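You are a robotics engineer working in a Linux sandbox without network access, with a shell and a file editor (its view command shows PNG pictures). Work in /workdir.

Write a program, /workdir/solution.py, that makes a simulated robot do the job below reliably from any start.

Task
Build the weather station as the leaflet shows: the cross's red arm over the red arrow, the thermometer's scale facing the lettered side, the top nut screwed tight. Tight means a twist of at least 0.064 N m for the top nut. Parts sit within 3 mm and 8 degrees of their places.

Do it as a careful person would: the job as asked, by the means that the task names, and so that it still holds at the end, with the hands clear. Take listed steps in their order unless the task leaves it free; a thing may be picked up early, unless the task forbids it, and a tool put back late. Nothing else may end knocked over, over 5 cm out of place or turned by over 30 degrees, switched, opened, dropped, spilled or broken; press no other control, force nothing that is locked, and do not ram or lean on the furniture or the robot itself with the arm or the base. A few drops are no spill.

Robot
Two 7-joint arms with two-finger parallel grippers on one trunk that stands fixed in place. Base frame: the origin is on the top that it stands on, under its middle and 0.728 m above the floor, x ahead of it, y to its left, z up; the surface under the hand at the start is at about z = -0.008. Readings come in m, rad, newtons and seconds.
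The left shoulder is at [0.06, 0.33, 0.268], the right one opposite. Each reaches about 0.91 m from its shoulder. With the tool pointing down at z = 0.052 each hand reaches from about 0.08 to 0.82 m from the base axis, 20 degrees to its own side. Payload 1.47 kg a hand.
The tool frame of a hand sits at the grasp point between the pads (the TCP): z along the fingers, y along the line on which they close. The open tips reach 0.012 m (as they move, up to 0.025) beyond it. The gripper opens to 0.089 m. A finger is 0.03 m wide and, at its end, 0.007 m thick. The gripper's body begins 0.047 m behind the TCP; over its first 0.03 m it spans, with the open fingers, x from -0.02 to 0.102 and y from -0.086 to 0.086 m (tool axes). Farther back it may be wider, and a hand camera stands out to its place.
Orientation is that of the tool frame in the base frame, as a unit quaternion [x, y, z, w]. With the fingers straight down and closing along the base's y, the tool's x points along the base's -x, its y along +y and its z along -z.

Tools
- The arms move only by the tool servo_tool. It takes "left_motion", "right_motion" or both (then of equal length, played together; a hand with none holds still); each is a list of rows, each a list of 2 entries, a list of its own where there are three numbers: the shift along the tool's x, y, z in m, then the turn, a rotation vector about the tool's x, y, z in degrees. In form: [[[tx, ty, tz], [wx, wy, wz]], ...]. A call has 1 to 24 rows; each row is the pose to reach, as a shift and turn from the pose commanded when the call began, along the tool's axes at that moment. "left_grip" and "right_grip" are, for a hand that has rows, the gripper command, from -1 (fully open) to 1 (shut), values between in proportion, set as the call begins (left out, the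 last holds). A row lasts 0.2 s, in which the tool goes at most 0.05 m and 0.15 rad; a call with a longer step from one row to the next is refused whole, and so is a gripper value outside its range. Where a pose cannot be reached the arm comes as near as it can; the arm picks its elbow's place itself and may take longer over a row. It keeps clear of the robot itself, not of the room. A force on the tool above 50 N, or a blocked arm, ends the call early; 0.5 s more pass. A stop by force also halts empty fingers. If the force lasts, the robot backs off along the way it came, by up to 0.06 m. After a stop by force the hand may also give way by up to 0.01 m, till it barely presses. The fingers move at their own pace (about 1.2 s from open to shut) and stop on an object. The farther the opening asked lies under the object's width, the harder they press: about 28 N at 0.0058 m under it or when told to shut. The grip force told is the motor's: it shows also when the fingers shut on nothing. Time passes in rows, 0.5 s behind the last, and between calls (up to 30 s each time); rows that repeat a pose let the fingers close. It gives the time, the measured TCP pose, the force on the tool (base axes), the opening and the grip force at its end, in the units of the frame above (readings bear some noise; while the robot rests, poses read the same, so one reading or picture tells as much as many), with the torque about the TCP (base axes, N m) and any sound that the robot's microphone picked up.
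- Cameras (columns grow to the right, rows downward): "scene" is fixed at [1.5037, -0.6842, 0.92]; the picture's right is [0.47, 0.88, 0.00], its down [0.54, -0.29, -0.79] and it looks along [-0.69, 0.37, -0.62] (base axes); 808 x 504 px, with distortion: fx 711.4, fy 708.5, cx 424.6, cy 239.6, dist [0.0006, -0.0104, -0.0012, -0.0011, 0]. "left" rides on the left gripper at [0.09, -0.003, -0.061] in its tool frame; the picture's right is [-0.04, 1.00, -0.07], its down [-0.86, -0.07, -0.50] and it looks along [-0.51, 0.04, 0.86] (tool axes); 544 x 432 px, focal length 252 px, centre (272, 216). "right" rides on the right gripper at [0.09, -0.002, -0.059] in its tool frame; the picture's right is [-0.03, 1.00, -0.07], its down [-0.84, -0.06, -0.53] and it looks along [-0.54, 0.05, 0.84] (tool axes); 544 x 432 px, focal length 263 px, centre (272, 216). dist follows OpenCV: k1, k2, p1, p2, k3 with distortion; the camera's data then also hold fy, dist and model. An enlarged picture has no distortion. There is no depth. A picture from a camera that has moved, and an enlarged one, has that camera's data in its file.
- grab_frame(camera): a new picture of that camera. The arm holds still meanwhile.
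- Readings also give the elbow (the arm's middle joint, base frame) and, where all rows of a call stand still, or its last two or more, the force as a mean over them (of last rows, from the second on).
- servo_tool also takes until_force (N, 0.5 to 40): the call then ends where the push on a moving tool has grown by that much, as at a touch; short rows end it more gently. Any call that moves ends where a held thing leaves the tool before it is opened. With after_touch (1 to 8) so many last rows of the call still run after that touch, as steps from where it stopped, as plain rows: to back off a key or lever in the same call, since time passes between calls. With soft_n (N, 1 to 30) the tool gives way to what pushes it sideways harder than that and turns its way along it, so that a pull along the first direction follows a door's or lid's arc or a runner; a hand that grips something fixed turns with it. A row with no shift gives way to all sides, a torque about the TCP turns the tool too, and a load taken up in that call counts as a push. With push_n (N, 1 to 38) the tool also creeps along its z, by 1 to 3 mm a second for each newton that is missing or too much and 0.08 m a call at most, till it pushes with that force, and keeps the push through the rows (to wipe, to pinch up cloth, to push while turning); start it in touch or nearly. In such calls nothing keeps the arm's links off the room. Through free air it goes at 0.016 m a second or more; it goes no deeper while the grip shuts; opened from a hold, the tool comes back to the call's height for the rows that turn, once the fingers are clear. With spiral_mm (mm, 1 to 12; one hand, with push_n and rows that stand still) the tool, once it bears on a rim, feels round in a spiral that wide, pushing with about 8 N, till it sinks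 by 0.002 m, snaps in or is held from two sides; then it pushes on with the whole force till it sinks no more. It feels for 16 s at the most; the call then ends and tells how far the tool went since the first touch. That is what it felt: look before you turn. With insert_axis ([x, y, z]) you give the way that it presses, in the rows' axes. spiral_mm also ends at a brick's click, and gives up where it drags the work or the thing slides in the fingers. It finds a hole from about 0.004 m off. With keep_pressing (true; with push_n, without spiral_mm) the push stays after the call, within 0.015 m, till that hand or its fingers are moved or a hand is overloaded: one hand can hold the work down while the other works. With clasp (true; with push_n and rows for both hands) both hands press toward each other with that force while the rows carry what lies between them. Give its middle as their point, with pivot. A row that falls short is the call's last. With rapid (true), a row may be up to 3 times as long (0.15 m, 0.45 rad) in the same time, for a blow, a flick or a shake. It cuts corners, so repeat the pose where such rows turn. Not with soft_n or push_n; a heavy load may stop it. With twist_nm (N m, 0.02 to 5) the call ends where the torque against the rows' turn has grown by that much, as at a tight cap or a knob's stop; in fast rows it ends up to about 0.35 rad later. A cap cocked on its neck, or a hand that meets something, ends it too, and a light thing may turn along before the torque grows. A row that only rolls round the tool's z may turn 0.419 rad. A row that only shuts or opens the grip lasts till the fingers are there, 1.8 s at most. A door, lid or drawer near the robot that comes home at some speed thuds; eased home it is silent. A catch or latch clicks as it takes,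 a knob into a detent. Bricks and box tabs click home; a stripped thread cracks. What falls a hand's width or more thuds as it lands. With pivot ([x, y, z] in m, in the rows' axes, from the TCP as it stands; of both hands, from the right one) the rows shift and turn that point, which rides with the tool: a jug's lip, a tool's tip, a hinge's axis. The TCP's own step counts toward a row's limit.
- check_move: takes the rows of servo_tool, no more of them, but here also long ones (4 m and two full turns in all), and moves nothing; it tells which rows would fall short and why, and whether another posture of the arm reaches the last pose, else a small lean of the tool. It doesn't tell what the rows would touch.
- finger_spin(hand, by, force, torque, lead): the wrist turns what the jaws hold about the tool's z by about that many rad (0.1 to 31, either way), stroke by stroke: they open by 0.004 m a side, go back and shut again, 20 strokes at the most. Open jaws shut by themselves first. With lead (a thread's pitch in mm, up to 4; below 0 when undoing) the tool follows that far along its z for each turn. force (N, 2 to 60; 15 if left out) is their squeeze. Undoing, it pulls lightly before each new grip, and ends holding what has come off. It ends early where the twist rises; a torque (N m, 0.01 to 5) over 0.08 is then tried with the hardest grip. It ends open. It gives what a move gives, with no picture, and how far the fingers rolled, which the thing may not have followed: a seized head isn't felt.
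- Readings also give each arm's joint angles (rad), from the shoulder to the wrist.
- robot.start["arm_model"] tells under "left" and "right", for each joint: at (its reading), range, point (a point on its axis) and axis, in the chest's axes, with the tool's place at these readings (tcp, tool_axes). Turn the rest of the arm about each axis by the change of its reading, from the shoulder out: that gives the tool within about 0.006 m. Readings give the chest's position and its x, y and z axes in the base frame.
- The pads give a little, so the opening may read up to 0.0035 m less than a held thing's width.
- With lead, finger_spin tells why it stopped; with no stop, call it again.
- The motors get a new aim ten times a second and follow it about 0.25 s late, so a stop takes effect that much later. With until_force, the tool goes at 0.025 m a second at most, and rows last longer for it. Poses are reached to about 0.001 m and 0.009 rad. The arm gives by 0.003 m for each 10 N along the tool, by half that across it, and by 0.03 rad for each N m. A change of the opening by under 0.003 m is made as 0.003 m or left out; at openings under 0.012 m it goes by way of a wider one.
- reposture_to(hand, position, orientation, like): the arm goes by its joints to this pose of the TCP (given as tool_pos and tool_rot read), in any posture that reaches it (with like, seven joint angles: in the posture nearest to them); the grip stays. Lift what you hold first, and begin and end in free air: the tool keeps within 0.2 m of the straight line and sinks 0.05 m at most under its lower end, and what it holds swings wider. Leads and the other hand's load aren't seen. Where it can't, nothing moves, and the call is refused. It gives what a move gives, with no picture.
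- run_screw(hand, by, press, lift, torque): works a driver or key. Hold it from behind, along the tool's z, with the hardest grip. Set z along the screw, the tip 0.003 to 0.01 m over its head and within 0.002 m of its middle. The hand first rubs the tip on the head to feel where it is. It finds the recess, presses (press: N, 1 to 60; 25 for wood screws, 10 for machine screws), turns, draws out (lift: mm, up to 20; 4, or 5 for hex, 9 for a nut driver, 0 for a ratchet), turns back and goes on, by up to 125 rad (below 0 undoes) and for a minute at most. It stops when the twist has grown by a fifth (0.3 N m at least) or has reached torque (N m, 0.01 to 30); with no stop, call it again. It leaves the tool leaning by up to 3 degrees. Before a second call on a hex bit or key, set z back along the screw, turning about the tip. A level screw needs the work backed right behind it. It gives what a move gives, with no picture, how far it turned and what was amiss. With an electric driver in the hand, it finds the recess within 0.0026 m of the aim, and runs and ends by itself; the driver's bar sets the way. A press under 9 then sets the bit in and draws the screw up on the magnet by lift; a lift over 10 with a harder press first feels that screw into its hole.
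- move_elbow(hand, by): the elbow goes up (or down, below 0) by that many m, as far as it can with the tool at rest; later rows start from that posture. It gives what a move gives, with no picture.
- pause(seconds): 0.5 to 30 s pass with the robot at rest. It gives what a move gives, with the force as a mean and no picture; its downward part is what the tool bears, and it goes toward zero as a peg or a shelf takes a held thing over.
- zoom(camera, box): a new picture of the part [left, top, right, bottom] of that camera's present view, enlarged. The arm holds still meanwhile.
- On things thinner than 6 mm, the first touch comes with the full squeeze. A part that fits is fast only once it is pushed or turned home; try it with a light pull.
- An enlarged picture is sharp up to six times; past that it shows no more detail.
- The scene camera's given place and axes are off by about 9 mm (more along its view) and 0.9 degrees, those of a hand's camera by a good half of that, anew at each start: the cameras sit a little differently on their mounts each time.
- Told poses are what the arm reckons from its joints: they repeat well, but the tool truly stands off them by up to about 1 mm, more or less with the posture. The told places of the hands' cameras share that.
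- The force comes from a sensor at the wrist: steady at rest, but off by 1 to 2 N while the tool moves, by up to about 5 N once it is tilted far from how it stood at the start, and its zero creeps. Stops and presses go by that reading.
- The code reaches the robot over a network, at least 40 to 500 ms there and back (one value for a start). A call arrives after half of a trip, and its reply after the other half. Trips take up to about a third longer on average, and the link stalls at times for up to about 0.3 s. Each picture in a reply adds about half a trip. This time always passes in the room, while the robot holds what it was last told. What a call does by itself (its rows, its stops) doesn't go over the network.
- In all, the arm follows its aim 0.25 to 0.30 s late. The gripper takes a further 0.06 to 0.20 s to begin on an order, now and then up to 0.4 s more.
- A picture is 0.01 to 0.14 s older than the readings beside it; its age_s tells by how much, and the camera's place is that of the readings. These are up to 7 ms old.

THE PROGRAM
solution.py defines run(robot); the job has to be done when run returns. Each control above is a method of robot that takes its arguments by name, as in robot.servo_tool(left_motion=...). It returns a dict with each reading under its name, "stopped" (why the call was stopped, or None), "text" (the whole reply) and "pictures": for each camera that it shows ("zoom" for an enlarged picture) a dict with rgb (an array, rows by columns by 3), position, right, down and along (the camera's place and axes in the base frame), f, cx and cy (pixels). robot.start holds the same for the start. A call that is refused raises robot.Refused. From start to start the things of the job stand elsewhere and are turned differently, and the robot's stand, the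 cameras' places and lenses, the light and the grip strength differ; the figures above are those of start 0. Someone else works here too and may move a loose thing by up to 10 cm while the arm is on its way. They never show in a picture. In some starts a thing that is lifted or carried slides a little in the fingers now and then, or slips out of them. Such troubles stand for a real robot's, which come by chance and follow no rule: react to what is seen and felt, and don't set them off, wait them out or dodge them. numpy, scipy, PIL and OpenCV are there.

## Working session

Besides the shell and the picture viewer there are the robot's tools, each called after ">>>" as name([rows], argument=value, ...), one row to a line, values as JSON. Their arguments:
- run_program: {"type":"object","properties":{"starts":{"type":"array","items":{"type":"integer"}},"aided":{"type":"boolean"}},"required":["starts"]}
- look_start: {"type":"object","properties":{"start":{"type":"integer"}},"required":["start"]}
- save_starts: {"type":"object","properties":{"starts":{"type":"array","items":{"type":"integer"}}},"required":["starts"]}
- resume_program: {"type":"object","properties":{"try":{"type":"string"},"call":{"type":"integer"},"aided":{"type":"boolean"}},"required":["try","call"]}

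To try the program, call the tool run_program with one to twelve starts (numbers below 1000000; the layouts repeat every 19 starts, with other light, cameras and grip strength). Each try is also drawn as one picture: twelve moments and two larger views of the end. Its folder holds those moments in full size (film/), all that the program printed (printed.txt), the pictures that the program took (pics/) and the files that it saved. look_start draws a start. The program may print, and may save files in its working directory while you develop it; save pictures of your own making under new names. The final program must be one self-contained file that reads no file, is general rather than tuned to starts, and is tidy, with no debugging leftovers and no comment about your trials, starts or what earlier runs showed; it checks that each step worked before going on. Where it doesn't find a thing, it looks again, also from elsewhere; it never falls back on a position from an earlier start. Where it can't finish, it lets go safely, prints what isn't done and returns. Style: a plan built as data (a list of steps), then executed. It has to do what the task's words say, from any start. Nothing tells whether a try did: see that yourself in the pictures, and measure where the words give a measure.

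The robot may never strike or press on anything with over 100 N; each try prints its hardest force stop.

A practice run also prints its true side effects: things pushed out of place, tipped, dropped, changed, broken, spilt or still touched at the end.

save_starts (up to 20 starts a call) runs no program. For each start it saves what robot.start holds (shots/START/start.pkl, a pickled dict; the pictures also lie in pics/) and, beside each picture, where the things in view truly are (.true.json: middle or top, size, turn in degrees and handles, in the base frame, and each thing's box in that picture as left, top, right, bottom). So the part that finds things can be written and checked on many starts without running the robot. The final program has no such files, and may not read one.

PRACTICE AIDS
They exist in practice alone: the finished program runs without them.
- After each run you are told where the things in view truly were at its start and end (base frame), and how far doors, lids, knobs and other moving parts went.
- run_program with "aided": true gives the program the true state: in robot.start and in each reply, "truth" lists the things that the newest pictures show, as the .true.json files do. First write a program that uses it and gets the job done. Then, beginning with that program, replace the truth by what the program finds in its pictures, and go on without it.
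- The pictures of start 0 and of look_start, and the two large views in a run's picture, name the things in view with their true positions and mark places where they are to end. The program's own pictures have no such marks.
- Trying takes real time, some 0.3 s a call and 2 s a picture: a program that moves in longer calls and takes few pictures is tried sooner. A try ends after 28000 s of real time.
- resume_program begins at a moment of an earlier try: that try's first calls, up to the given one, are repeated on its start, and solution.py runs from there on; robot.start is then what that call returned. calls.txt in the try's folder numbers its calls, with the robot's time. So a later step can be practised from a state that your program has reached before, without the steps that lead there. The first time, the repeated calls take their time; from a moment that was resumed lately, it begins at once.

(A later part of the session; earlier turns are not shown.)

```bash
cd /workdir && cat src/70_eyes.py; sed -n 1,200p src/80_builder.py
```

```text
# ---------------------------------------------------------------------------
# The eyes: taking pictures, and correcting beliefs by them.
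# ---------------------------------------------------------------------------

DEBUG=0
FINE = (3 * MM, 1.5 * MM, 0.8 * MM, 0.6 * MM)


class Eyes:
    def __init__(self, link, site):
        self.link, self.site = link, site
        self.scene = Camera("scene", link.readings["pictures"]["scene"])

    def outlook(self, camera):
        """The camera's whole view as it stands now, but with no new picture."""
        view = View.of(camera.picture, camera)
        for arm in self.site.arms:
            view.limbs.append((gripper_shape(round(arm.opening, 3)), arm.tool))
            if arm.camera is camera:
                view.told = arm.tool @ arm.mount
            else:
                view.limbs.append((Balls(arm.link_balls(arm.joints[None])[0]), np.eye(4)))
        return view

    def zoom(self, whole, low, high):
        box = np.round(np.clip([low, high], 0, whole.size)).astype(int).ravel().tolist()
        picture = self.link.call("zoom", camera=whole.camera.name, box=box)["pictures"]["zoom"]
        return View.of(picture, whole.camera, whole.limbs)

    def look(self, camera, points, border):
        """A new picture of some points, with a border in metres."""
        whole = self.outlook(camera)
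        pixels, margin = whole.project(points), border / whole.grain(points.mean(0))
        low, high = np.clip([pixels.min(0) - margin, pixels.max(0) + margin], 0, whole.size)
        size = whole.size * np.clip(((high - low) / whole.size).max(), 1 / 6, 1)
        low = np.clip((low + high - size) / 2, 0, whole.size - size)
        return self.zoom(whole, low, low + size)

    def panorama(self, camera, tiles):
        """A new picture of the camera's whole view, put together from tiles x tiles enlarged ones."""
        whole = self.outlook(camera)
        wide = replace(whole, rgb=np.zeros((*whole.size[::-1] * tiles, 3), np.uint8),
                       focal=whole.focal * tiles, centre=(whole.centre + 0.5) * tiles - 0.5)
        for cell in np.ndindex(tiles, tiles):
            low = whole.size * cell / tiles
            tile = self.zoom(whole, low - whole.size / 130, low + whole.size * (1 / tiles + 1 / 130))
            scale = wide.focal / tile.focal
            cv2.warpAffine(tile.rgb, np.column_stack([np.diag(scale), wide.centre - scale * tile.centre]),
                           tuple(wide.size), wide.rgb, cv2.INTER_LINEAR, cv2.BORDER_TRANSPARENT)
            wide.told = tile.told
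        return wide

    def calibrate(self, views, shape, camera_spread, base_spread):
        """Corrects the views' camera by the base, which is level. Gives the base's pose.
        The spreads are a shift (m) and a turn (degrees) each."""
        base, bodies = self.site.base, self.site.bodies(self.site.things["base"])
        spread = np.repeat([camera_spread[0], np.radians(camera_spread[1]), base_spread[0], 0, np.radians(base_spread[1])],
                           (3, 3, 3, 2, 1))
        poses = []
        for view in views:
            score, pose = lock_on(BASE, base @ turn(Z, np.arange(-3, 4)), view, bodies, 0.04, 2 * MM)
            if score < 0.3:
                raise Trouble(f"the {view.camera.name} camera does not show the base")
            poses.append(refine(shape, pose, [view], bodies, (0.01, 0.01, 0.01, 1, 1, 1), (8 * MM, 4 * MM, 2 * MM)))

        def place(x, view):
            return view.eye @ inv(view.told @ nudge(x[:6] * spread[:6])) @ base @ nudge(x[6:] * spread[6:])

        x = fit(shape, views, place, 12, bodies, (2 * MM, 2 * MM, 1.5 * MM, MM), 100, poses) * spread
        camera, base = views[0].camera, base @ nudge(x[6:])
        camera.correction = nudge(x[:6])
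        samples = []
        for view in views:
            points = apply(base, BOARD.skin[BOARD.normal[:, 2] > 0.9])
            u, v = np.round(view.project(points[view.shows(points, [(BASE, base)])])).astype(int).T
            samples.append(view.rgb[v, u])
        camera.grey = np.median(np.vstack(samples), axis=0)
        return base

    def track(self, thing, guess, views, span):
        """Follows a loose thing that lies within the span of the guess in the last view.
        It is taken to rest flat on the ground unless it clearly doesn't. Gives (agreement, pose)."""
        shape, view, bodies = thing.shape, views[-1], self.site.bodies(thing)
        about = shift(apply_one(guess, shape.middle))
        turning = thing.kind.period > 0 or 10 < lean(guess) < 170
        guesses = about @ turn(Z, np.arange(-12, 13, 4) if turning else [0]) @ inv(about) @ guess
        locked = lock_on(shape, guesses, view, bodies, span, max(shape.radius / 60, 0.6 * MM))[1]
        free = refine(shape, locked, [view], bodies, (0.01, 0.01, 0.004, 3, 3, 5 * turning), FINE[:2])
        free = refine(shape, free, views, bodies, (0.005, 0.005, 0.005, 6, 6, 3 * turning), FINE)
        found = [(agreement(shape, free, view, bodies) - 0.06, free)]
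        for pose in (locked, free):
            whole = thing.kind.packed if lean(pose) < 20 else shape
            pose = self.site.laid(whole, levelled(pose, shape.middle), shape.middle, view)
            pose = refine(shape, pose, views, bodies, (0.005, 0.005, 0.0004, *[thing.kind.play] * 2, 3 * turning), FINE)
            found.append((agreement(shape, pose, view, bodies), pose))
        return ranked(found)[0]

    def identify(self, thing, point, views):
        """Finds a thing that may lie or lean any way near the point, in views from several sides.
        Gives (agreement, pose)."""
        shape, bodies = thing.shape, self.site.bodies(thing)
        grain = max(shape.radius / 28, 0.8 * MM)

        def rate(attitudes):
            guesses = shift(point) @ attitudes @ shift(-shape.middle)
            locks = zip(*[slide(shape, guesses, view, bodies, 0.03, grain) for view in views])
            return ranked((sum(score for score, _ in row), attitude, [pose for _, pose in row])
                          for attitude, row in zip(attitudes, locks))

        found = []
        for rest in thing.kind.rests:
            starts = []
            for _, attitude, _ in rate(thing.kind.attitudes(rest, 6)):
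                if all(norm(rotvec_of(attitude.T @ other)) > 0.6 for other in starts):
                    starts.append(attitude)
            for attitude in starts[:2]:
                for step in (14, 14, 8, 4):
                    _, attitude, poses = rate(twist(np.radians(block(*[(0, -step, step)] * 3))) @ attitude)[0]
                pose = refine(shape, poses[0], views, bodies, (0.03, 0.03, 0.03, 8, 8, 8), (2 * grain, *FINE), None, poses)
                score = np.mean([agreement(shape, pose, view, bodies) for view in views])
                found.append((score - 0.01 * (lean(pose) > 100), pose))
        if DEBUG: print([f'{s:.2f}/{lean(p):.0f}' for s,p in ranked(found)[:4]],end=' ')
        return ranked(found)[0]

    def track_seated(self, thing, seat, view):
        """Follows a part that should be at the height of its seat. Gives (agreement, pose)."""
        shape, bodies = thing.shape, self.site.bodies(thing)
        guesses = seat @ turn(Z, np.arange(-24, 25, 4) if thing.kind.period else [0])
        pose = lock_on(shape, guesses, view, bodies, 0.015, max(shape.radius / 60, 0.6 * MM))[1]
        pose = refine(shape, pose, [view], bodies, (0.003, 0.003, 0.0001, 1, 1, 5 * (thing.kind.period > 0)), FINE)
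        return agreement(shape, pose, view, bodies), pose

    def track_load(self, arm, views):
        """Finds how the arm's upright load sits between the pads. It is taken not to have slid unless it clearly has.
        Gives (agreement, pose in the tool's frame)."""
        shape, pinch, view = arm.load.shape, np.multiply(arm.grip.point, MM), views[0]
        tool = view.told @ inv(arm.mount)
        guess = tool @ arm.held
        axes = shift(apply_one(guess, pinch)) @ turn(Z, heading(tool[:3, 1]) - 90)
        roll = 8 if arm.grip.rolls else 0
        turned = lock_on(shape, guess @ turn(Z, np.arange(-roll, roll + 1, 2)), view, [], 0.003, 0.5 * MM)[1]
        steady = refine(shape, guess, views, [], (0.002, 0.001, 0, 0.1, 0.3, roll), FINE[1:], axes, [turned] * len(views))
        found = [(agreement(shape, steady, view, []), steady)]
        drops, swings = block(np.arange(-24, 7, 3) * MM, range(-20, 21, 4)).T
        guesses = shift(np.outer(drops, Z)) @ axes @ turn(Y, swings) @ inv(axes) @ guess
        for _, pose in ranked(slide(shape, guesses, view, [], 0.015, 0.6 * MM))[:3]:
            pose = refine(shape, pose, views, [], (0.002, 0.001, 0.002, 0.1, 2, roll), FINE, axes)
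            sideways = abs(apply_one(inv(axes) @ pose, pinch)[0])
            found.append((agreement(shape, pose, view, []) - 0.04 - 0.06 * ramp(sideways, MM, 3 * MM), pose))
        score, pose = ranked(found)[0]
        return score, inv(tool) @ pose

    def track_socket(self, thing, views, arm):
        """Corrects the pose of the base, or of a thing that stands in it with a little play, past the arm's load."""
        tilt = 0.1 if thing.name == "base" else 1
        spread = (0.001, 0.001, 0.0004, tilt, tilt, 3 * tilt * (thing.kind.period > 0))
        views = [replace(view, limbs=[*view.limbs, (arm.load.shape, view.told @ inv(arm.mount) @ arm.held)])
                 for view in views]
        bodies = self.site.bodies(thing, arm.load)
        return refine(thing.shape, thing.pose, views, bodies, spread, (5 * MM, *FINE), thing.pose)

    def scale_side(self, thermometer, view):
        """1 if the thermometer's scale is on its -y as believed, -1 if on its +y, 0 if the view doesn't tell."""
        facing = unit(apply_one(inv(thermometer.pose), origin(view.eye)) - THERMOMETER.middle)[1]
        face = apply(thermometer.pose, block(range(-8, 9, 2), [4 * np.sign(facing)], range(35, 76, 4)) * MM)
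        face = face[view.shows(face, self.site.bodies(thermometer))]
        if abs(facing) < 0.25 or len(face) < 40:
            return 0
        u, v = np.round(view.project(face)).astype(int).T
        plain = view.likeness("orange")[v, u].mean()
        return int(np.sign(facing)) * (int(plain > 0.6) - int(plain < 0.25))


# ---------------------------------------------------------------------------
# The builder: carries out the plan, and checks each step.
# ---------------------------------------------------------------------------

ATTEMPTS = 12
PLACE_TOLERANCE, TURN_TOLERANCE = 3 * MM, 7
SWAY = 0.02     # how far a thing that stands in the base may lean, in rad
PECKS = 14
SPOTS = block(*[np.arange(-3.5, 3.6, 0.25) * MM] * 2, [0])     # where a socket may truly lie, from where it is seen
HITS = ramp(cdist(SPOTS, SPOTS), 0.9 * MM, 0.1 * MM)           # how likely an aim at one spot finds it at another


class Builder:
    def __init__(self, robot):
        self.link = Link(robot)
        self.arms = [Arm(self.link, side) for side in ("left", "right")]
        self.site = Site(self.arms)
        self.eyes = Eyes(self.link, self.site)
        self.things = self.site.things

    # Moving about.

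    def travel(self, arm, goal, *onward):
        """Takes the tool to the goal, in a posture that also suits the poses that come after it."""
        path = self.site.route(arm, goal)
        arm.swivel_to(self.site.swivel_for(arm, [*path, *onward]))
        arm.follow(path)
        if arm.load:
            arm.load.pose = arm.tool @ arm.held

    def park(self, arm):
        if norm(origin(arm.tool) - origin(arm.rest)) > 0.02:
            self.travel(arm, arm.rest)
            arm.swivel_to(REST_SWIVEL)

    def employ(self, arm):
        """Gives the site to this arm, whose camera is calibrated on the base the first time."""
        for other in self.arms:
            if other is not arm:
                self.park(other)
        if arm.board is None:
            views = []
            for tool in self.site.varied_lookouts(arm, origin(self.site.base), 4):
                self.travel(arm, tool)
                views.append(self.eyes.look(arm.camera, self.things["base"].corners, 0.03))
            base = self.eyes.calibrate(views, BASE, (0.005, 0.5), (0.02, 2))
            arm.board = base @ inv(self.site.base) @ self.things["board"].pose
        scene = self.eyes.outlook(self.eyes.scene)
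        scene.camera.correction = inv(scene.told) @ self.site.rebase(arm.board) @ scene.eye

    def nearest_arm(self, point):
        return min(self.arms, key=lambda arm: arm.reluctance(point))

    # Finding things.

    def note(self, thing, pose):
        thing.pose = pose
        name = f"{thing.name} holder"
        if thing.kind.holder and name not in self.things:
            self.things[name] = Thing(name, Kind(thing.kind.holder), pose)

    def survey(self):
        for arm in self.arms:
            arm.glide(shift(Z * max(0.34 - origin(arm.tool)[2], 0)) @ arm.tool)
        for arm in self.arms:
            arm.reposture(arm.rest, REST_SWIVEL)
        view = self.eyes.panorama(self.eyes.scene, 3)
        found = self.site.search(self.things["base"], view, np.array([0.45, 0, 0]), 0.7)
        if not found:
            raise Trouble("the base is not in sight")
        self.things["base"].pose = self.things["board"].pose = levelled(found[0][1])
        self.site.rebase(self.eyes.calibrate([view], BASE + BOARD, (0.009, 0.9), (0.02, 2)))
        centre = origin(self.site.base) - BASE_HEIGHT * Z
        for thing in list(self.things.values()):
            if thing.pose is None and not thing.shape.clear:
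                found = self.site.search(thing, view, centre, 0.65)
                if found and (thing.name in FIXTURES or found[0][0] > SURE and lean(found[0][1]) < 10):
                    self.note(thing, found[0][1])
        for thing in list(self.things.values()):
            if thing.pose is None:
                self.find(thing, centre, [view])

    def sweep(self, near):
        """New views of the site: from the scene camera with the arms away, then from the hands."""
        for arm in self.arms:
            self.park(arm)
        yield self.eyes.panorama(self.eyes.scene, 3)
        spots = apply(self.site.base, block((-0.3, 0, 0.3), (-0.08, 0.14), [-BASE_HEIGHT]))
        for spot in [near, *sorted(spots, key=lambda spot: norm(spot - near))]:
            arm = self.nearest_arm(spot)
            self.employ(arm)
            for tool in self.site.varied_lookouts(arm, spot, 2):
                self.travel(arm, tool)
                yield self.eyes.panorama(arm.camera, 2)

    def find(self, thing, near, views=()):
        """Seeks a thing in the given views and then in new ones, until a close look bears it out."""
        thing.pose, thing.poor_grasps = None, []
        centre = origin(self.site.base) - BASE_HEIGHT * Z
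        for view in itertools.chain(views, self.sweep(near)):
            for _, pose in self.site.search(thing, view, centre, 0.65)[:3]:
                relative = inv(view.eye) @ pose
                arm = self.nearest_arm(origin(pose))
                self.employ(arm)
                score, pose = self.visit(arm, thing, view.eye @ relative)
                if score > SEEN:
                    return self.note(thing, pose)
        raise Trouble(f"the {thing.name} is nowhere to be seen")

    def visit(self, arm, thing, guess):
        """Takes a close look at a thing with a hand's camera. Gives (agreement, pose)."""
        self.travel(arm, self.site.best_lookout(arm, replace(thing, pose=guess)))
        view = self.eyes.look(arm.camera, apply(guess, thing.shape.corners), 0.03)
        return self.eyes.track(thing, guess, [view], 0.02)

    def look_round(self, arm, thing):
        """Corrects the poses of a thing's neighbours, as far as the hand's camera sees them."""
        for other in self.site.neighbours(thing):
            score, pose = self.eyes.track(other, other.pose, [self.eyes.look(arm.camera, other.corners, 0.02)], 0.008)
            if score > SEEN:
                other.pose = pose

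    def inspect(self, thing):
        """Makes sure of a thing and its neighbours by a close look; seeks it if it is not there."""
        arm = self.nearest_arm(thing.middle)
        self.employ(arm)
        score, thing.pose = self.visit(arm, thing, thing.pose)
        if score < SEEN:
            return self.find(thing, thing.middle)
        self.look_round(arm, thing)

    def find_scale(self, thermometer):
        """Turns the belief about the thermometer so that its scale is on its -y."""
        side = self.eyes.scale_side(thermometer, self.eyes.look(self.eyes.scene, thermometer.corners, 0.02))
        if not side:
            arm = self.nearest_arm(thermometer.middle)
            self.employ(arm)
            for tool in self.site.varied_lookouts(arm, thermometer.middle, 4):
                self.travel(arm, tool)
                if side := self.eyes.scale_side(thermometer, self.eyes.look(arm.camera, thermometer.corners, 0.02)):
                    break
            else:
                raise Trouble("the thermometer's scale is not to be made out")
        thermometer.pose = thermometer.pose @ turn(Z, 90 - 90 * side)

    # Taking things up and setting them down.

    def sight(self, arm, thing, views, span):
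        """Adds a close view of a loose thing to the views and corrects its pose; seeks it if it has gone."""
        views.append(self.eyes.look(arm.camera, thing.corners, span + 0.005))
        score, pose = self.eyes.track(thing, thing.pose, views, span)
        if score < SEEN:
            self.find(thing, thing.middle, [self.eyes.panorama(arm.camera, 1)])
            raise Trouble(f"the {thing.name} was not where it had been")
        thing.pose = pose

    def grasp(self, thing, grip, goals, goal_costs, rise, dearest=np.inf):
        """Takes hold of a thing in a way that serves one of the goals. Gives the arm, or None if there is no way."""
        plan = self.site.plan_transfer(thing, grip, goals, goal_costs, rise, dearest)
        if plan is None:
            return None
        arm, grasp, opening = plan
        self.employ(arm)
        arm.set_opening(opening)
        self.travel(arm, thing.pose @ grasp @ shift(-STANDOFF * Z), thing.pose @ grasp)
        self.look_round(arm, thing)
        thing.poor_grasps.append(arm.tool)
        views = []
        for span, back in ((0.02, 0.035), (0.004, 0.012)):
            self.sight(arm, thing, views, span)
            if not np.isfinite(self.site.pick_effort(arm, thing, grasp[None], opening)[0]):
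                raise Trouble(f"the {thing.name} has to be taken another way")
            arm.approach(thing.pose @ grasp @ shift(-max(back, (grip.depth + 12) * MM) * Z))
        arm.approach(thing.pose @ grasp)
        arm.set_opening(grip.opening(-grip.squeeze))
        if not arm.holds(grip):
            arm.set_opening(opening)
            raise Trouble(f"the jaws did not close on the {thing.name}")
        thing.poor_grasps.pop()
        arm.load, arm.grip, arm.held = thing, grip, inv(grasp)
        return arm

    def lift(self, arm):
        arm.glide(shift(self.site.way_out(arm.load) * Z) @ arm.tool, 0.008)

    def release(self, arm, rise):
        """Lets go of the load and draws the hand up."""
        thing, arm.load = arm.load, None
        thing.pose = arm.tool @ arm.held
        arm.set_opening(arm.grip.opening(LET_GO))
        arm.glide(shift(rise * Z) @ arm.tool, 0.012)

    def set_down(self, arm, goals, goal_costs):
        thing, grasp = arm.load, inv(arm.held)
        tool = goals[np.argmin(goal_costs + self.site.put_effort(arm, thing, arm.grip, grasp, goals, 0.05))] @ grasp
        self.travel(arm, shift(0.05 * Z) @ tool, tool)
        arm.feel(shift(-5 * MM * Z) @ tool, 3)
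        self.release(arm, 0.05)

    def fetch(self, step):
```

```bash
cd /workdir && sed -n 200,400p src/80_builder.py
```

```text
    def fetch(self, step):
        """Gets hold of the step's part with a hand that can fit it, by way of other places if need be."""
        thing = self.things[step.part]
        if thing.pose is None:
            self.find(thing, origin(self.site.base))
        if thing.name == "thermometer":
            self.find_scale(thing)
        for attempt in range(4):
            seats, lifts, costs = self.site.ways_in(step)
            goals = shift(np.outer(lifts, Z)) @ seats
            dearest = 0 if step.screwed else 5.9 + 5 * self.site.daring
            if arm := self.grasp(thing, thing.kind.grips[0], goals, costs, step.way + HOVER, dearest):
                return arm
            if attempt == 0:
                self.inspect(thing)
                continue
            places = self.site.free_places(thing, origin(self.site.base))
            arm = next(filter(None, (self.grasp(thing, grip, *places, 0.05) for grip in thing.kind.grips)), None)
            if arm is None:
                break
            self.lift(arm)
            self.set_down(arm, *places)
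        raise Trouble(f"no arm can bring the {thing.name} to its place")

    # Fitting things.

    def choose_way_in(self, arm, step):
        """The seat, and the height above it to let go at, that suit the present grasp best."""
        seats, lifts, costs = self.site.ways_in(step)
        goals = shift(np.outer(lifts, Z)) @ seats
        costs = costs + self.site.put_effort(arm, arm.load, arm.grip, inv(arm.held), goals, step.way + HOVER)
        costs += 0.004 * abs(arm.to_polar(goals @ inv(arm.held))[:, 3] - arm.to_polar(arm.tool)[3])
        askew = step.screwed and lean(arm.held @ DOWNWARD) > 5
        if askew or arm.grip != arm.load.kind.grips[0] or not np.isfinite(costs.min()):
            self.set_down(arm, *self.site.free_places(arm.load, origin(arm.tool)))
            raise Trouble(f"the {step.part} has to be taken anew")
        return seats[costs.argmin()], lifts[costs.argmin()]

    def sees_base(self, arm):
        base = self.things["base"]
        view = self.eyes.look(arm.camera, base.corners, 0.06)
        score, pose = lock_on(BASE, [base.pose], view, self.site.bodies(base), 0.06, 2 * MM)
        return score > SEEN and norm(origin(pose) - origin(base.pose)) < 5 * MM

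    def find_base(self):
        base = self.things["base"]
        for view in self.sweep(origin(base.pose)):
            if found := self.site.search(base, view, origin(base.pose) - BASE_HEIGHT * Z, 0.2):
                pose = levelled(found[0][1])
                if norm(apply(pose, BASE.corners) - base.corners, axis=1).max() < 4 * MM:
                    return
                self.site.move_base(pose)
                break
        raise Trouble("the base is not where it had been")

    def aim(self, arm, step):
        """Holds the part to either side of its socket and measures both. Gives its seat and where to let go."""
        thing, socket = arm.load, self.things[step.onto]
        seat, lift = self.choose_way_in(arm, step)
        hovers = shift((step.way + HOVER) * Z) @ seat @ inv(arm.held) @ shift(np.outer((0.02, -0.02, 0), Y))
        roomy = np.isfinite(self.site.put_effort(arm, thing, arm.grip, np.eye(4), hovers, 0)) | (False, False, True)
        first, *others = hovers[roomy][:2]
        self.travel(arm, first, seat @ inv(arm.held))
        if not self.sees_base(arm):
            self.find_base()
            self.travel(arm, first)

        def look():
            marks = [origin(seat), apply_one(seat, step.way * Z), origin(arm.tool @ arm.held)]
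            return self.eyes.look(arm.camera, np.array(marks), 0.03)

        views = [look()]
        before = arm.held
        arm.held = self.eyes.track_load(arm, [self.eyes.look(arm.camera, thing.corners, 0.012), *views])[1]
        if max(norm(apply_one(arm.held - before, point)) for point in (0 * Z, 0.05 * Z)) > 6 * MM:
            raise Trouble(f"the {thing.name} has moved in the fingers")
        for tool in others:
            arm.glide(tool, 0.01)
            views.append(look())
        move = self.eyes.track_socket(socket, views, arm) @ inv(socket.pose)
        return move @ seat @ turn(Z, 0 if step.onto == "base" else -heading(move[:3, 0])), lift

    def insert(self, arm, step):
        """Lowers the part to its seat. Where it catches, it is lifted a little and tried at the next likeliest spot."""
        seat, lift = self.aim(arm, step)
        enough = step.way + 3 * MM if step.screwed else max(step.free_way, lift + 2 * MM)
        end = step.way - 4 * MM if step.screwed else lift or -4 * MM

        def tool(spot, height):
            return seat @ shift(spot + height * Z) @ inv(arm.held)

        arm.glide(tool(0 * Z, step.way + HOVER - 5 * MM), 0.01)
        height, odds = step.way + 6 * MM, (1 + (norm(SPOTS, axis=1) / MM) ** 2) ** -2.5
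        for _ in range(PECKS):
            spot = SPOTS[np.argmax(HITS @ odds)]
            arm.glide(tool(spot, height + 2 * MM), 0.008)
            if not arm.feel(tool(spot, max(end, step.free_way - 2 * MM)), 2.5, 0.7 * MM):
                arm.feel(tool(spot, end), 3.5)
            foot = origin(inv(seat) @ arm.tool @ arm.held)
            spot, height = foot * (1, 1, 0), foot[2]
            if not arm.holds(arm.grip):
                raise Trouble(f"the {step.part} has left the fingers")
            if height < enough:
                return seat
            odds *= 0.15 + ramp(norm(SPOTS - spot, axis=1) - step.play(height), -0.4 * MM, 0.2 * MM)
            arm.servo([tool(spot, height + 2 * MM)])
        raise Trouble(f"the {step.part} did not go home")

    def screw_tight(self, arm):
        """Spins the nut down its thread. Tells whether it came tight."""
        for _ in range(5):
            reply = self.link.call("finger_spin", hand=arm.side, by=25, torque=NUT_TORQUE, lead=THREAD_PITCH)
            if reply["stopped"]:
                return "torque asked for" in reply["stopped"]
        return False

    def check(self, arm, step, seat):
        """Looks whether the part sits where it should."""
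        thing = self.things[step.part]
        view = self.eyes.look(arm.camera, apply(seat, thing.shape.corners), 0.025)
        score, pose = self.eyes.track_seated(thing, seat, view)
        off = inv(seat) @ pose
        aside = norm(apply_one(off, thing.shape.middle) - thing.shape.middle)
        sway = SWAY * (apply_one(seat, thing.shape.middle) - origin(self.site.base))[2]
        turned = abs(heading(off[:3, 0])) if len(step.turns) == 1 else 0
        if score < SEEN or aside > PLACE_TOLERANCE + sway or max(lean(off), turned) > TURN_TOLERANCE:
            raise Trouble(f"the {thing.name} does not sit in its place")
        thing.pose = pose

    def carry_out(self, step):
        thing, socket = self.things[step.part], self.things[step.onto]
        arm, seat = next((arm for arm in self.arms if arm.load), None), None
        if arm is None:
            arm = self.fetch(step)
            if step.screwed and norm(apply_one(socket.pose, max(step.ledges) * MM * Z) - origin(thing.pose)) < 0.012:
                seat = self.site.ways_in(step)[0][0]
            else:
                self.lift(arm)
        if seat is None:
            seat = self.insert(arm, step)
        loose = step.screwed and not self.screw_tight(arm)
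        self.release(arm, (apply_one(seat, (step.way + HOVER) * Z) - origin(arm.tool @ arm.held))[2])
        if loose:
            raise Trouble(f"the {thing.name} did not come tight")
        self.check(arm, step, seat)
        thing.fitted = True

    def recover(self):
        """Draws the hands clear after a trouble, and seeks what they have lost."""
        for arm in self.arms:
            lost = arm.load if arm.load and not arm.holds(arm.grip) else None
            rise = min(origin(self.site.base)[2] + 0.2 - origin(arm.tool)[2], 0.13) if self.site.base is not None else 0
            if rise > 0.01:
                arm.servo(arm.line(shift(rise * Z) @ arm.tool, 0.01))
            if lost:
                arm.load = None
                self.find(lost, origin(arm.tool) * (1, 1, 0))

    def persist(self, task, *arguments):
        for attempt in range(ATTEMPTS):
            self.site.daring = ramp(attempt, 1, 4)
            try:
                if attempt:
                    self.recover()
                task(*arguments)
                return True
            except Trouble as trouble:
                print(f"Trouble: {trouble}")
        return False

    def stand_clear(self):
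        for arm in self.arms:
            if arm.load:
                self.set_down(arm, *self.site.free_places(arm.load, origin(arm.tool)))
            self.park(arm)

    def build(self):
        if self.persist(self.survey):
            for step in PLAN:
                if not self.persist(self.carry_out, step):
                    self.persist(self.recover)
                    break
                print(f"The {step.part} is in its place.")
            self.persist(self.stand_clear)
        undone = [step.part for step in PLAN if not self.things[step.part].fitted]
        print(f"Not fitted: {', '.join(undone)}." if undone else "The weather station is built.")


def run(robot):
    Builder(robot).build()
```

```bash
cd /workdir && cat dev/rec.py dev/fl.py dev/idt.py dev/exp6.py; cat dev/ed.py; ls dev runs | head -150 | tr '\n' ' '
```

```text
"""dev wrapper: logs and records a run of ws.py"""
import sys,io,os,time,pickle,traceback,contextlib,importlib.util,shutil,copy
import numpy as np, cv2
from numpy.linalg import inv,norm
TN={'mast':'mast','cross':'direction cross','vane':'wind vane','rotor':'wind cup rotor','tube':'rain tube','funnel':'rain funnel','thermometer':'thermometer','nut':'top nut','lower spacer':'spacer','upper spacer':'spacer','leaflet':'leaflet','base':'weather station base'}
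def load_ws(path):
    spec=importlib.util.spec_from_file_location('ws',path); m=importlib.util.module_from_spec(spec); sys.modules['ws']=m; spec.loader.exec_module(m); return m
def pack(r):
    r=dict(r); r['pictures']={k:{**p,'rgb':cv2.imencode('.png',p['rgb'],[cv2.IMWRITE_PNG_COMPRESSION,1])[1]} for k,p in r.get('pictures',{}).items()}; return r
def unpack(r):
    r=dict(r); r['pictures']={k:{**p,'rgb':cv2.imdecode(p['rgb'],1)} for k,p in r.get('pictures',{}).items()}; return r
class Tap:
    def __init__(s,robot):
        s.robot=robot; s.start=robot.start; s.Refused=robot.Refused; s.n=0
        s.buf=[('start',{},pack(robot.start))]; s.k=0
    def flush(s):
        pickle.dump(s.buf,open(f'rec_{s.k:03d}.pkl','wb')); s.k+=1; s.buf=[]
    def __getattr__(s,name):
        def f(**kw):
            s.n+=1
            try: r=getattr(s.robot,name)(**kw)
            except s.Refused as e:
                s.buf.append((name,kw,str(e))); raise
            s.buf.append((name,kw,pack(r)))
            if len(s.buf)>=80: s.flush()
            return r
        return f
class End(BaseException): pass
def records(d):
    import glob
    return [x for f in sorted(glob.glob(d+'/rec_*.pkl')) for x in pickle.load(open(f,'rb'))]
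class Replay:
    class Refused(Exception): pass
    def __init__(s,d,stop=None):
        s.R=records(d); s.start=unpack(s.R[0][2]); s.n=0; s.stop=stop or len(s.R)-1
    def __getattr__(s,name):
        def f(**kw):
            if s.n>=s.stop: raise End()
            s.n+=1; nm,k,r=s.R[s.n]
            if nm!=name: print('DIVERGED',s.n,nm,name); raise End()
            if isinstance(r,str): raise s.Refused(r)
            return unpack(r)
        return f
def instrument(ws,robot,cases=None):
    S=dict(b=None,t0=time.process_time(),truth={})
    def P(*a):
        if S.get('offs'): print('      touches',*S.pop('offs'))
        print(f'[{robot.n:4d} t{S["b"].link.readings["time"]:.0f} c{time.process_time()-S["t0"]:.0f}]',*a,flush=True)
    def mm(v): return '('+' '.join(f'{x*1e3:.1f}' for x in v)+')'
    def dg(T): return '('+' '.join(f'{x:.1f}' for x in np.degrees(ws.rotvec_of(T)))+')'
    def err(thing,pose):
        c=ws.apply_one(pose,thing.shape.middle); T=[t for t in S['b'].link.readings.get('truth',[]) if t['name']==TN.get(thing.name)]
        if not T: return ''
        t=min(T,key=lambda t:norm(c-t['centre'])); tc=np.array(t['centre'])
        if thing.name=='rotor': tc=tc-.013*ws.turn(ws.Z,t['yaw'])[:3,0]; c=ws.apply_one(pose,(0,0,.014))
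        return f'ERR{mm(c-tc)} yaw{ws.wrap(ws.heading(pose[:3,0])-t["yaw"],thing.kind.period or .01):.0f} tilt{ws.lean(pose):.0f}/{t["tilt"]}'
    def hook(cls,name,after,before=None):
        if not hasattr(cls,name): return
        o=getattr(cls,name)
        def f(self,*a,**k):
            if before: before(self,*a,**k)
            r=o(self,*a,**k)
            if after: after(r,self,*a,**k)
            return r
        setattr(cls,name,f)
    def call(r,self,control,**k):
        if (r.get('stopped') and not(S.get('seat') is not None and any(a.load for a in S['b'].arms) and 'as much as was asked' in r['stopped'])) or control=='finger_spin' or 'sound' in r.get('text',''):
            h='left' if 'left_motion' in k or k.get('hand')=='left' else 'right'
            P('  ',control,{a:b for a,b in k.items() if a in('until_force','push_n')},(r['stopped'] or '').split(';')[0].split('): ')[-1].replace('the force on the tool changed by as much as was asked','touch')[:70],r.get(h+'_tool_pos'),r.get(h+'_ft_force'),[l[-70:] for l in r['text'].split('\n') if 'since the first' in l or 'rolled' in l or 'sound' in l or 'heard' in l])
    hook(ws.Link,'call',call)
    hook(ws.Builder,'__init__',lambda r,self,*a:S.update(b=self))
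    hook(ws.Site,'search',lambda r,self,th,v,*a,**k:P('search',th.name,v.camera.name,[f'{s:.2f} {mm(ws.origin(p))} l{ws.lean(p):.0f}' for s,p in r[:3]]))
    hook(ws.Eyes,'calibrate',lambda r,self,v,*a:P('calib',v[0].camera.name,mm(ws.origin(v[0].camera.correction)),dg(v[0].camera.correction),v[0].camera.grey,mm(ws.origin(r)),err(self.site.things['base'],r)))
    hook(ws.Eyes,'track',lambda r,self,th,g,v,*a,**k:P('track',th.name,f'{r[0]:.2f}',mm(ws.origin(r[1])-ws.origin(g)),dg(r[1]@inv(g)),err(th,r[1])))
    hook(ws.Eyes,'track_load',lambda r,self,arm,*a:P('load',arm.load.name,f'{r[0]:.2f}',mm(ws.origin(r[1])-ws.origin(arm.held)),dg(r[1]@inv(arm.held)),err(arm.load,arm.tool@r[1]),'w',arm.opening,self.link.readings[arm.side+'_gripper_force']))
    hook(ws.Eyes,'track_socket',lambda r,self,th,*a:P('socket',th.name,mm(ws.origin(r)-ws.origin(th.pose)),dg(r@inv(th.pose)),err(th,r)))
    hook(ws.Eyes,'track_seated',lambda r,self,th,seat,*a:P('seated',th.name,f'{r[0]:.2f}',mm(ws.origin(r[1])-ws.origin(seat)),dg(r[1]@inv(seat)),err(th,r[1])))
    hook(ws.Arm,'swivel_to',lambda r,a,s:S['q'][2]!=s and P('swivel',a.side,S['q'][[0,2]],a.joints[[0,2]],mm(ws.origin(a.tool)-S['p'])),lambda a,s:S.update(q=a.joints,p=ws.origin(a.tool)))
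    hook(ws.Eyes,'scale_side',lambda r,self,*a:P('scale',r))
    hook(ws.Site,'plan_transfer',lambda r,self,th,*a,**k:P('plan',th.name,r and (r[0].side,r[0].to_polar(th.pose@r[1]).round(2).tolist(),round(r[2],3))))
    hook(ws.Builder,'aim',lambda r,self,arm,step:S.update(seat=r[0],way=step.way),lambda *a:S.update(seat=None))
    def sv(r,arm,poses,*a,**k):
        if arm.load and S.get('seat') is not None:
            o=inv(S['seat'])@arm.tool@arm.held; d=ws.origin(o); dt=ws.turn(ws.Z,-ws.heading((inv(S['seat'])@arm.tool)[:3,0]))[:3,:3]@d
            if d[2]-S['way']<.02 and norm(d[:2])<.01 and (r or S.get('all')): S.setdefault('offs',[]).append(mm([*dt[:2],d[2]-S['way']])+('' if r else 'f' if k else 't'))
    hook(ws.Arm,'servo',sv)
    def snap(self,step):
        P('=== step',step.part)
        if isinstance(robot,Tap):
            st=dict(things={n:dict(t.__dict__,kind=None) for n,t in self.things.items()},cams={c.name:(c.correction,c.grey) for c in [self.eyes.scene]+[a.camera for a in self.arms]},
              arms={a.side:(a.board,a.load and a.load.name,a.held,a.load and a.load.kind.grips.index(a.grip)) for a in self.arms},readings={k:v for k,v in self.link.readings.items() if k!='pictures'},start=pack(S['start']))
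            pickle.dump(st,open(f'state_{robot.n+S.get("n0",0):04d}.pkl','wb'))
    hook(ws.Builder,'carry_out',None,snap)
    S['P']=P; S['hook']=hook
    return S
def restore(ws,S,robot,path):
    st=pickle.load(open(path,'rb')); now=robot.start; robot.start=S['start']=unpack(st['start']); S['n0']=int(path[-8:-4])
    b=ws.Builder(robot); b.link.readings.update(st['readings'])
    for n,d in st['things'].items():
        if n not in b.things: b.note(b.things[n[:-7]],d['pose'])
    for n,d in st['things'].items(): b.things[n].__dict__.update({k:v for k,v in d.items() if k!='kind'})
    for c in [b.eyes.scene]+[a.camera for a in b.arms]: c.correction,c.grey=st['cams'][c.name]
    for a in b.arms: a.board,l,a.held,g=st['arms'][a.side]; a.load=l and b.things[l]; a.grip=l and a.load.kind.grips[g]
    b.survey=lambda:None
    ws.PLAN[:]=[s for s in ws.PLAN if not b.things[s.part].fitted]
    return b
def run(robot,state=None,patch=None):
    shutil.copy('/workdir/ws.py','ws_used.py'); ws=load_ws('ws_used.py'); tap=Tap(robot)
    with open('out.txt','w') as f, contextlib.redirect_stdout(f):
        S=instrument(ws,tap); S['start']=robot.start
        if patch: patch(ws,S)
        try:
            if state: restore(ws,S,tap,state).build()
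            else: ws.run(tap)
        except End: pass
        except Exception: traceback.print_exc(file=f)
        finally: tap.flush()
    L=open('out.txt').read().split('\n')
    print(sum('in its place.' in l for l in L),'placed;',sum('Trouble' in l for l in L),'troubles;',L[-2][:150])
"""fallen-part cases from runs/022*"""
import glob; from lay import *
def view(d,opening):
    cam=Camera(d['cam'],None,d['corr'],d['grey'])
    return View(cv2.imdecode(d['rgb'],1),cam,d['told'],d['focal'],d['centre'],[(Balls(b) if b is not None else gripper_shape(.089),p) for b,p in d['limbs']])
def cases():
    for f in sorted(glob.glob('/workdir/runs/*/fell.pkl')):
        for c in pickle.load(open(f,'rb')):
            c['tag']=f.split('/')[-2].split('start')[1]+c['name'][:3]; yield c
def setup(c):
    r=R(); r.start=pickle.load(open('/workdir/shots/0/start.pkl','rb')); b=Builder(r)
    for n in('mast','thermometer'): b.note(b.things[n],c['poses'][n+' holder'])
    for n,t in b.things.items(): t.pose=c['poses'].get(n)
    return b,b.things[c['name']],[view(v,0) for v in c['views']]
def tile(ims,cols,w):
    ims=[cv2.resize(i,(w,w*4//5),interpolation=cv2.INTER_AREA) for i in ims]
    while len(ims)%cols: ims.append(0*ims[0])
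    cv2.imwrite('/workdir/dev/v.png',np.vstack([np.hstack(ims[i:i+cols]) for i in range(0,len(ims),cols)])[...,::-1])
if __name__=='__main__':
    ims=[]
    for c in cases():
        im=view(c['views'][1],0).rgb.copy(); cv2.putText(im,f"{c['tag']} {c['truth']['tilt']}",(5,40),0,1.4,(255,255,0),3); ims.append(im)
    tile(ims,7,200)
from fl import *; import ws; ws.DEBUG=1
ims=[]; rng=np.random.default_rng(0)
for c in cases():
    if not re.search(sys.argv[1],c['tag']): continue
    b,th,V=setup(c); t=c['truth']; t0=time.time(); print(c['tag'],t['tilt'],end=' ')
    s,p=b.eyes.identify(th,np.array(t['centre'])+rng.uniform(-.012,.012,3),V)
    print(((apply_one(p,th.shape.middle)-t['centre'])*1e3).round().astype(int),f'{time.time()-t0:.0f}s')
    ims.append(draw(th.shape,p,V[1]))
tile(ims,min(7,len(ims)),200)
"""practice: let parts fall and photograph how they lie"""
import sys; sys.path.insert(0,'/workdir/dev')
import rec, numpy as np, pickle, cv2
from dataclasses import replace
def pv(v): return dict(rgb=cv2.imencode('.png',v.rgb)[1],cam=v.camera.name,corr=v.camera.correction,grey=v.camera.grey,told=v.told,focal=v.focal,centre=v.centre,limbs=[(getattr(s,'balls',None),p) for s,p in v.limbs])
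def patch(ws,S):
    def build(b):
        Z=ws.Z; b.persist(b.survey); rng=np.random.default_rng(int(abs(b.site.base[0,3])*1e6)); cases=[]
        for st in ws.PLAN:
          for rep in range(2 if st.part in('mast','thermometer','tube') else 1):
            th=b.things[st.part]
            if rep: continue
            try:
                arm=b.grasp(th,th.kind.grips[0],ws.shift(.1*Z)[None]@th.pose,np.zeros(1),.05)
                if arm is None: continue
                b.lift(arm)
                p=ws.apply_one(b.site.base,(rng.uniform(-.25,.25),rng.uniform(-.08,.08),rng.uniform(.14,.25)+.1*(st.part=='mast')))
                pol=arm.to_polar(ws.shift(p)@ws.DOWNWARD); pol[3]=rng.uniform(-60,60)
                if rng.random()<.6 and st.part not in('mast',): pol[4:]=rng.uniform(-35,35),rng.uniform(-55,-20)
                b.travel(arm,arm.from_polar(pol)); arm.set_opening(.0888); arm.load=None
                b.link.call('pause',seconds=3); th.pose=None
                r=b.link.call('grab_frame',camera='scene'); T=r['truth']+b.link.call('grab_frame',camera=arm.side)['truth']
                others=[o.middle for o in b.site.known() if o.kind is th.kind]
                t=[t for t in T if t['name']==rec.TN[th.name] and all(np.linalg.norm(o-t['centre'])>.012 for o in others)][0]; c=np.array(t['centre'])
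                th.pose=ws.shift(c-th.shape.middle)
                views=[]
                for tool in b.site.varied_lookouts(arm,c,3):
                    b.travel(arm,tool); views.append(pv(b.eyes.look(arm.camera,c[None],th.shape.radius+.03)))
                wide=pv(b.eyes.panorama(arm.camera,2))
                b.park(arm); scene=pv(b.eyes.panorama(b.eyes.scene,3))
                cases.append(dict(name=th.name,truth=t,views=views,wide=wide,scene=scene,drop=p,poses={n:o.pose for n,o in b.things.items() if o is not th and not getattr(o,'fell',0)},open=arm.opening))
                th.fell=1; th.pose=ws.shift(c)@ws.turn(ws.X,90*(th.name in('mast','thermometer','tube')))@ws.shift(-th.shape.middle)
                print('FELL',th.name,t['tilt'],((c-p)*1e3).round(),(ws.apply_one(np.linalg.inv(b.site.base),c)*1e3).round(),pol[4:].round())
            except (ws.Trouble,IndexError) as e:
                print('skip',th.name,e)
                for a in b.arms:
                    if a.load: a.set_opening(.0888); a.load=None
                if th.pose is None: th.pose=ws.shift((2,2,0))
        pickle.dump(cases,open('fell.pkl','wb'))
    ws.Builder.build=build
def run(robot): rec.run(robot,patch=patch)
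def sub(path,a,b):
    path='/workdir/src/'+[f for f in __import__('os').listdir('/workdir/src') if path in f][0] if '/' not in path else path
    s=open(path).read(); assert s.count(a)==1,(path,a,s.count(a)); open(path,'w').write(s.replace(a,b))
def between(path,a,b,new):
    path='/workdir/src/'+[f for f in __import__('os').listdir('/workdir/src') if path in f][0]
    s=open(path).read(); assert s.count(a)==1,(a,s.count(a)); i=s.index(a); j=s.index(b,i+1) if b else len(s); open(path,'w').write(s[:i]+new+s[j:])
dev: __pycache__ all.txt build.sh cal.py cal1.py cal16l.npy cal16r.npy cal16s.npy cs.py dim.py e1.py ed.py ev.py exp3.py exp4.py exp5.py exp6.py fl.py idt.py lay.py leaf.png lf.py lg.sh m0.png m12.png m18.png m6.png meas.py mont.py mv.py parts.png pk.py pl.py py rd.py rec.py relog.py rp.py scenecorr.pkl sh.py sl.py st.py sv.py t1.py t2.py t3.py t4.py t5.py tm.py tr.sh v.png v2.png vt.py why.py wrapper.py xlib.py  runs: 002_start15 003_start15 005_start16 006_start16 007_start16 008_start16 009_start16 010_start0 010_start1 010_start2 010_start3 010_start4 010_start5 010_start6 010_start7 010_start8 010_start9 011_start16 012_start16 012_start3 012_start4 013_start0 013_start16 013_start3 013_start4 014_start0 014_start1 014_start16 014_start3 015_start0 015_start1 015_start16 015_start3 016_start1 016_start12 016_start16 016_start9 017_start16 017_start9 018_start0 018_start12 018_start4 018_start9 019_start10 019_start14 019_start18 019_start4 020_start100 020_start101 020_start102 020_start103 020_start106 020_start108 020_start110 020_start112 020_start113 020_start97 020_start98 020_start99 021_start100 022_start101 022_start110 022_start112 022_start97 
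```

```bash
cd /workdir; nproc; free -g
```

```text
2
               total        used        free      shared  buff/cache   available
Mem:               3           0           3           0           0           3
Swap:              0           0           0
```

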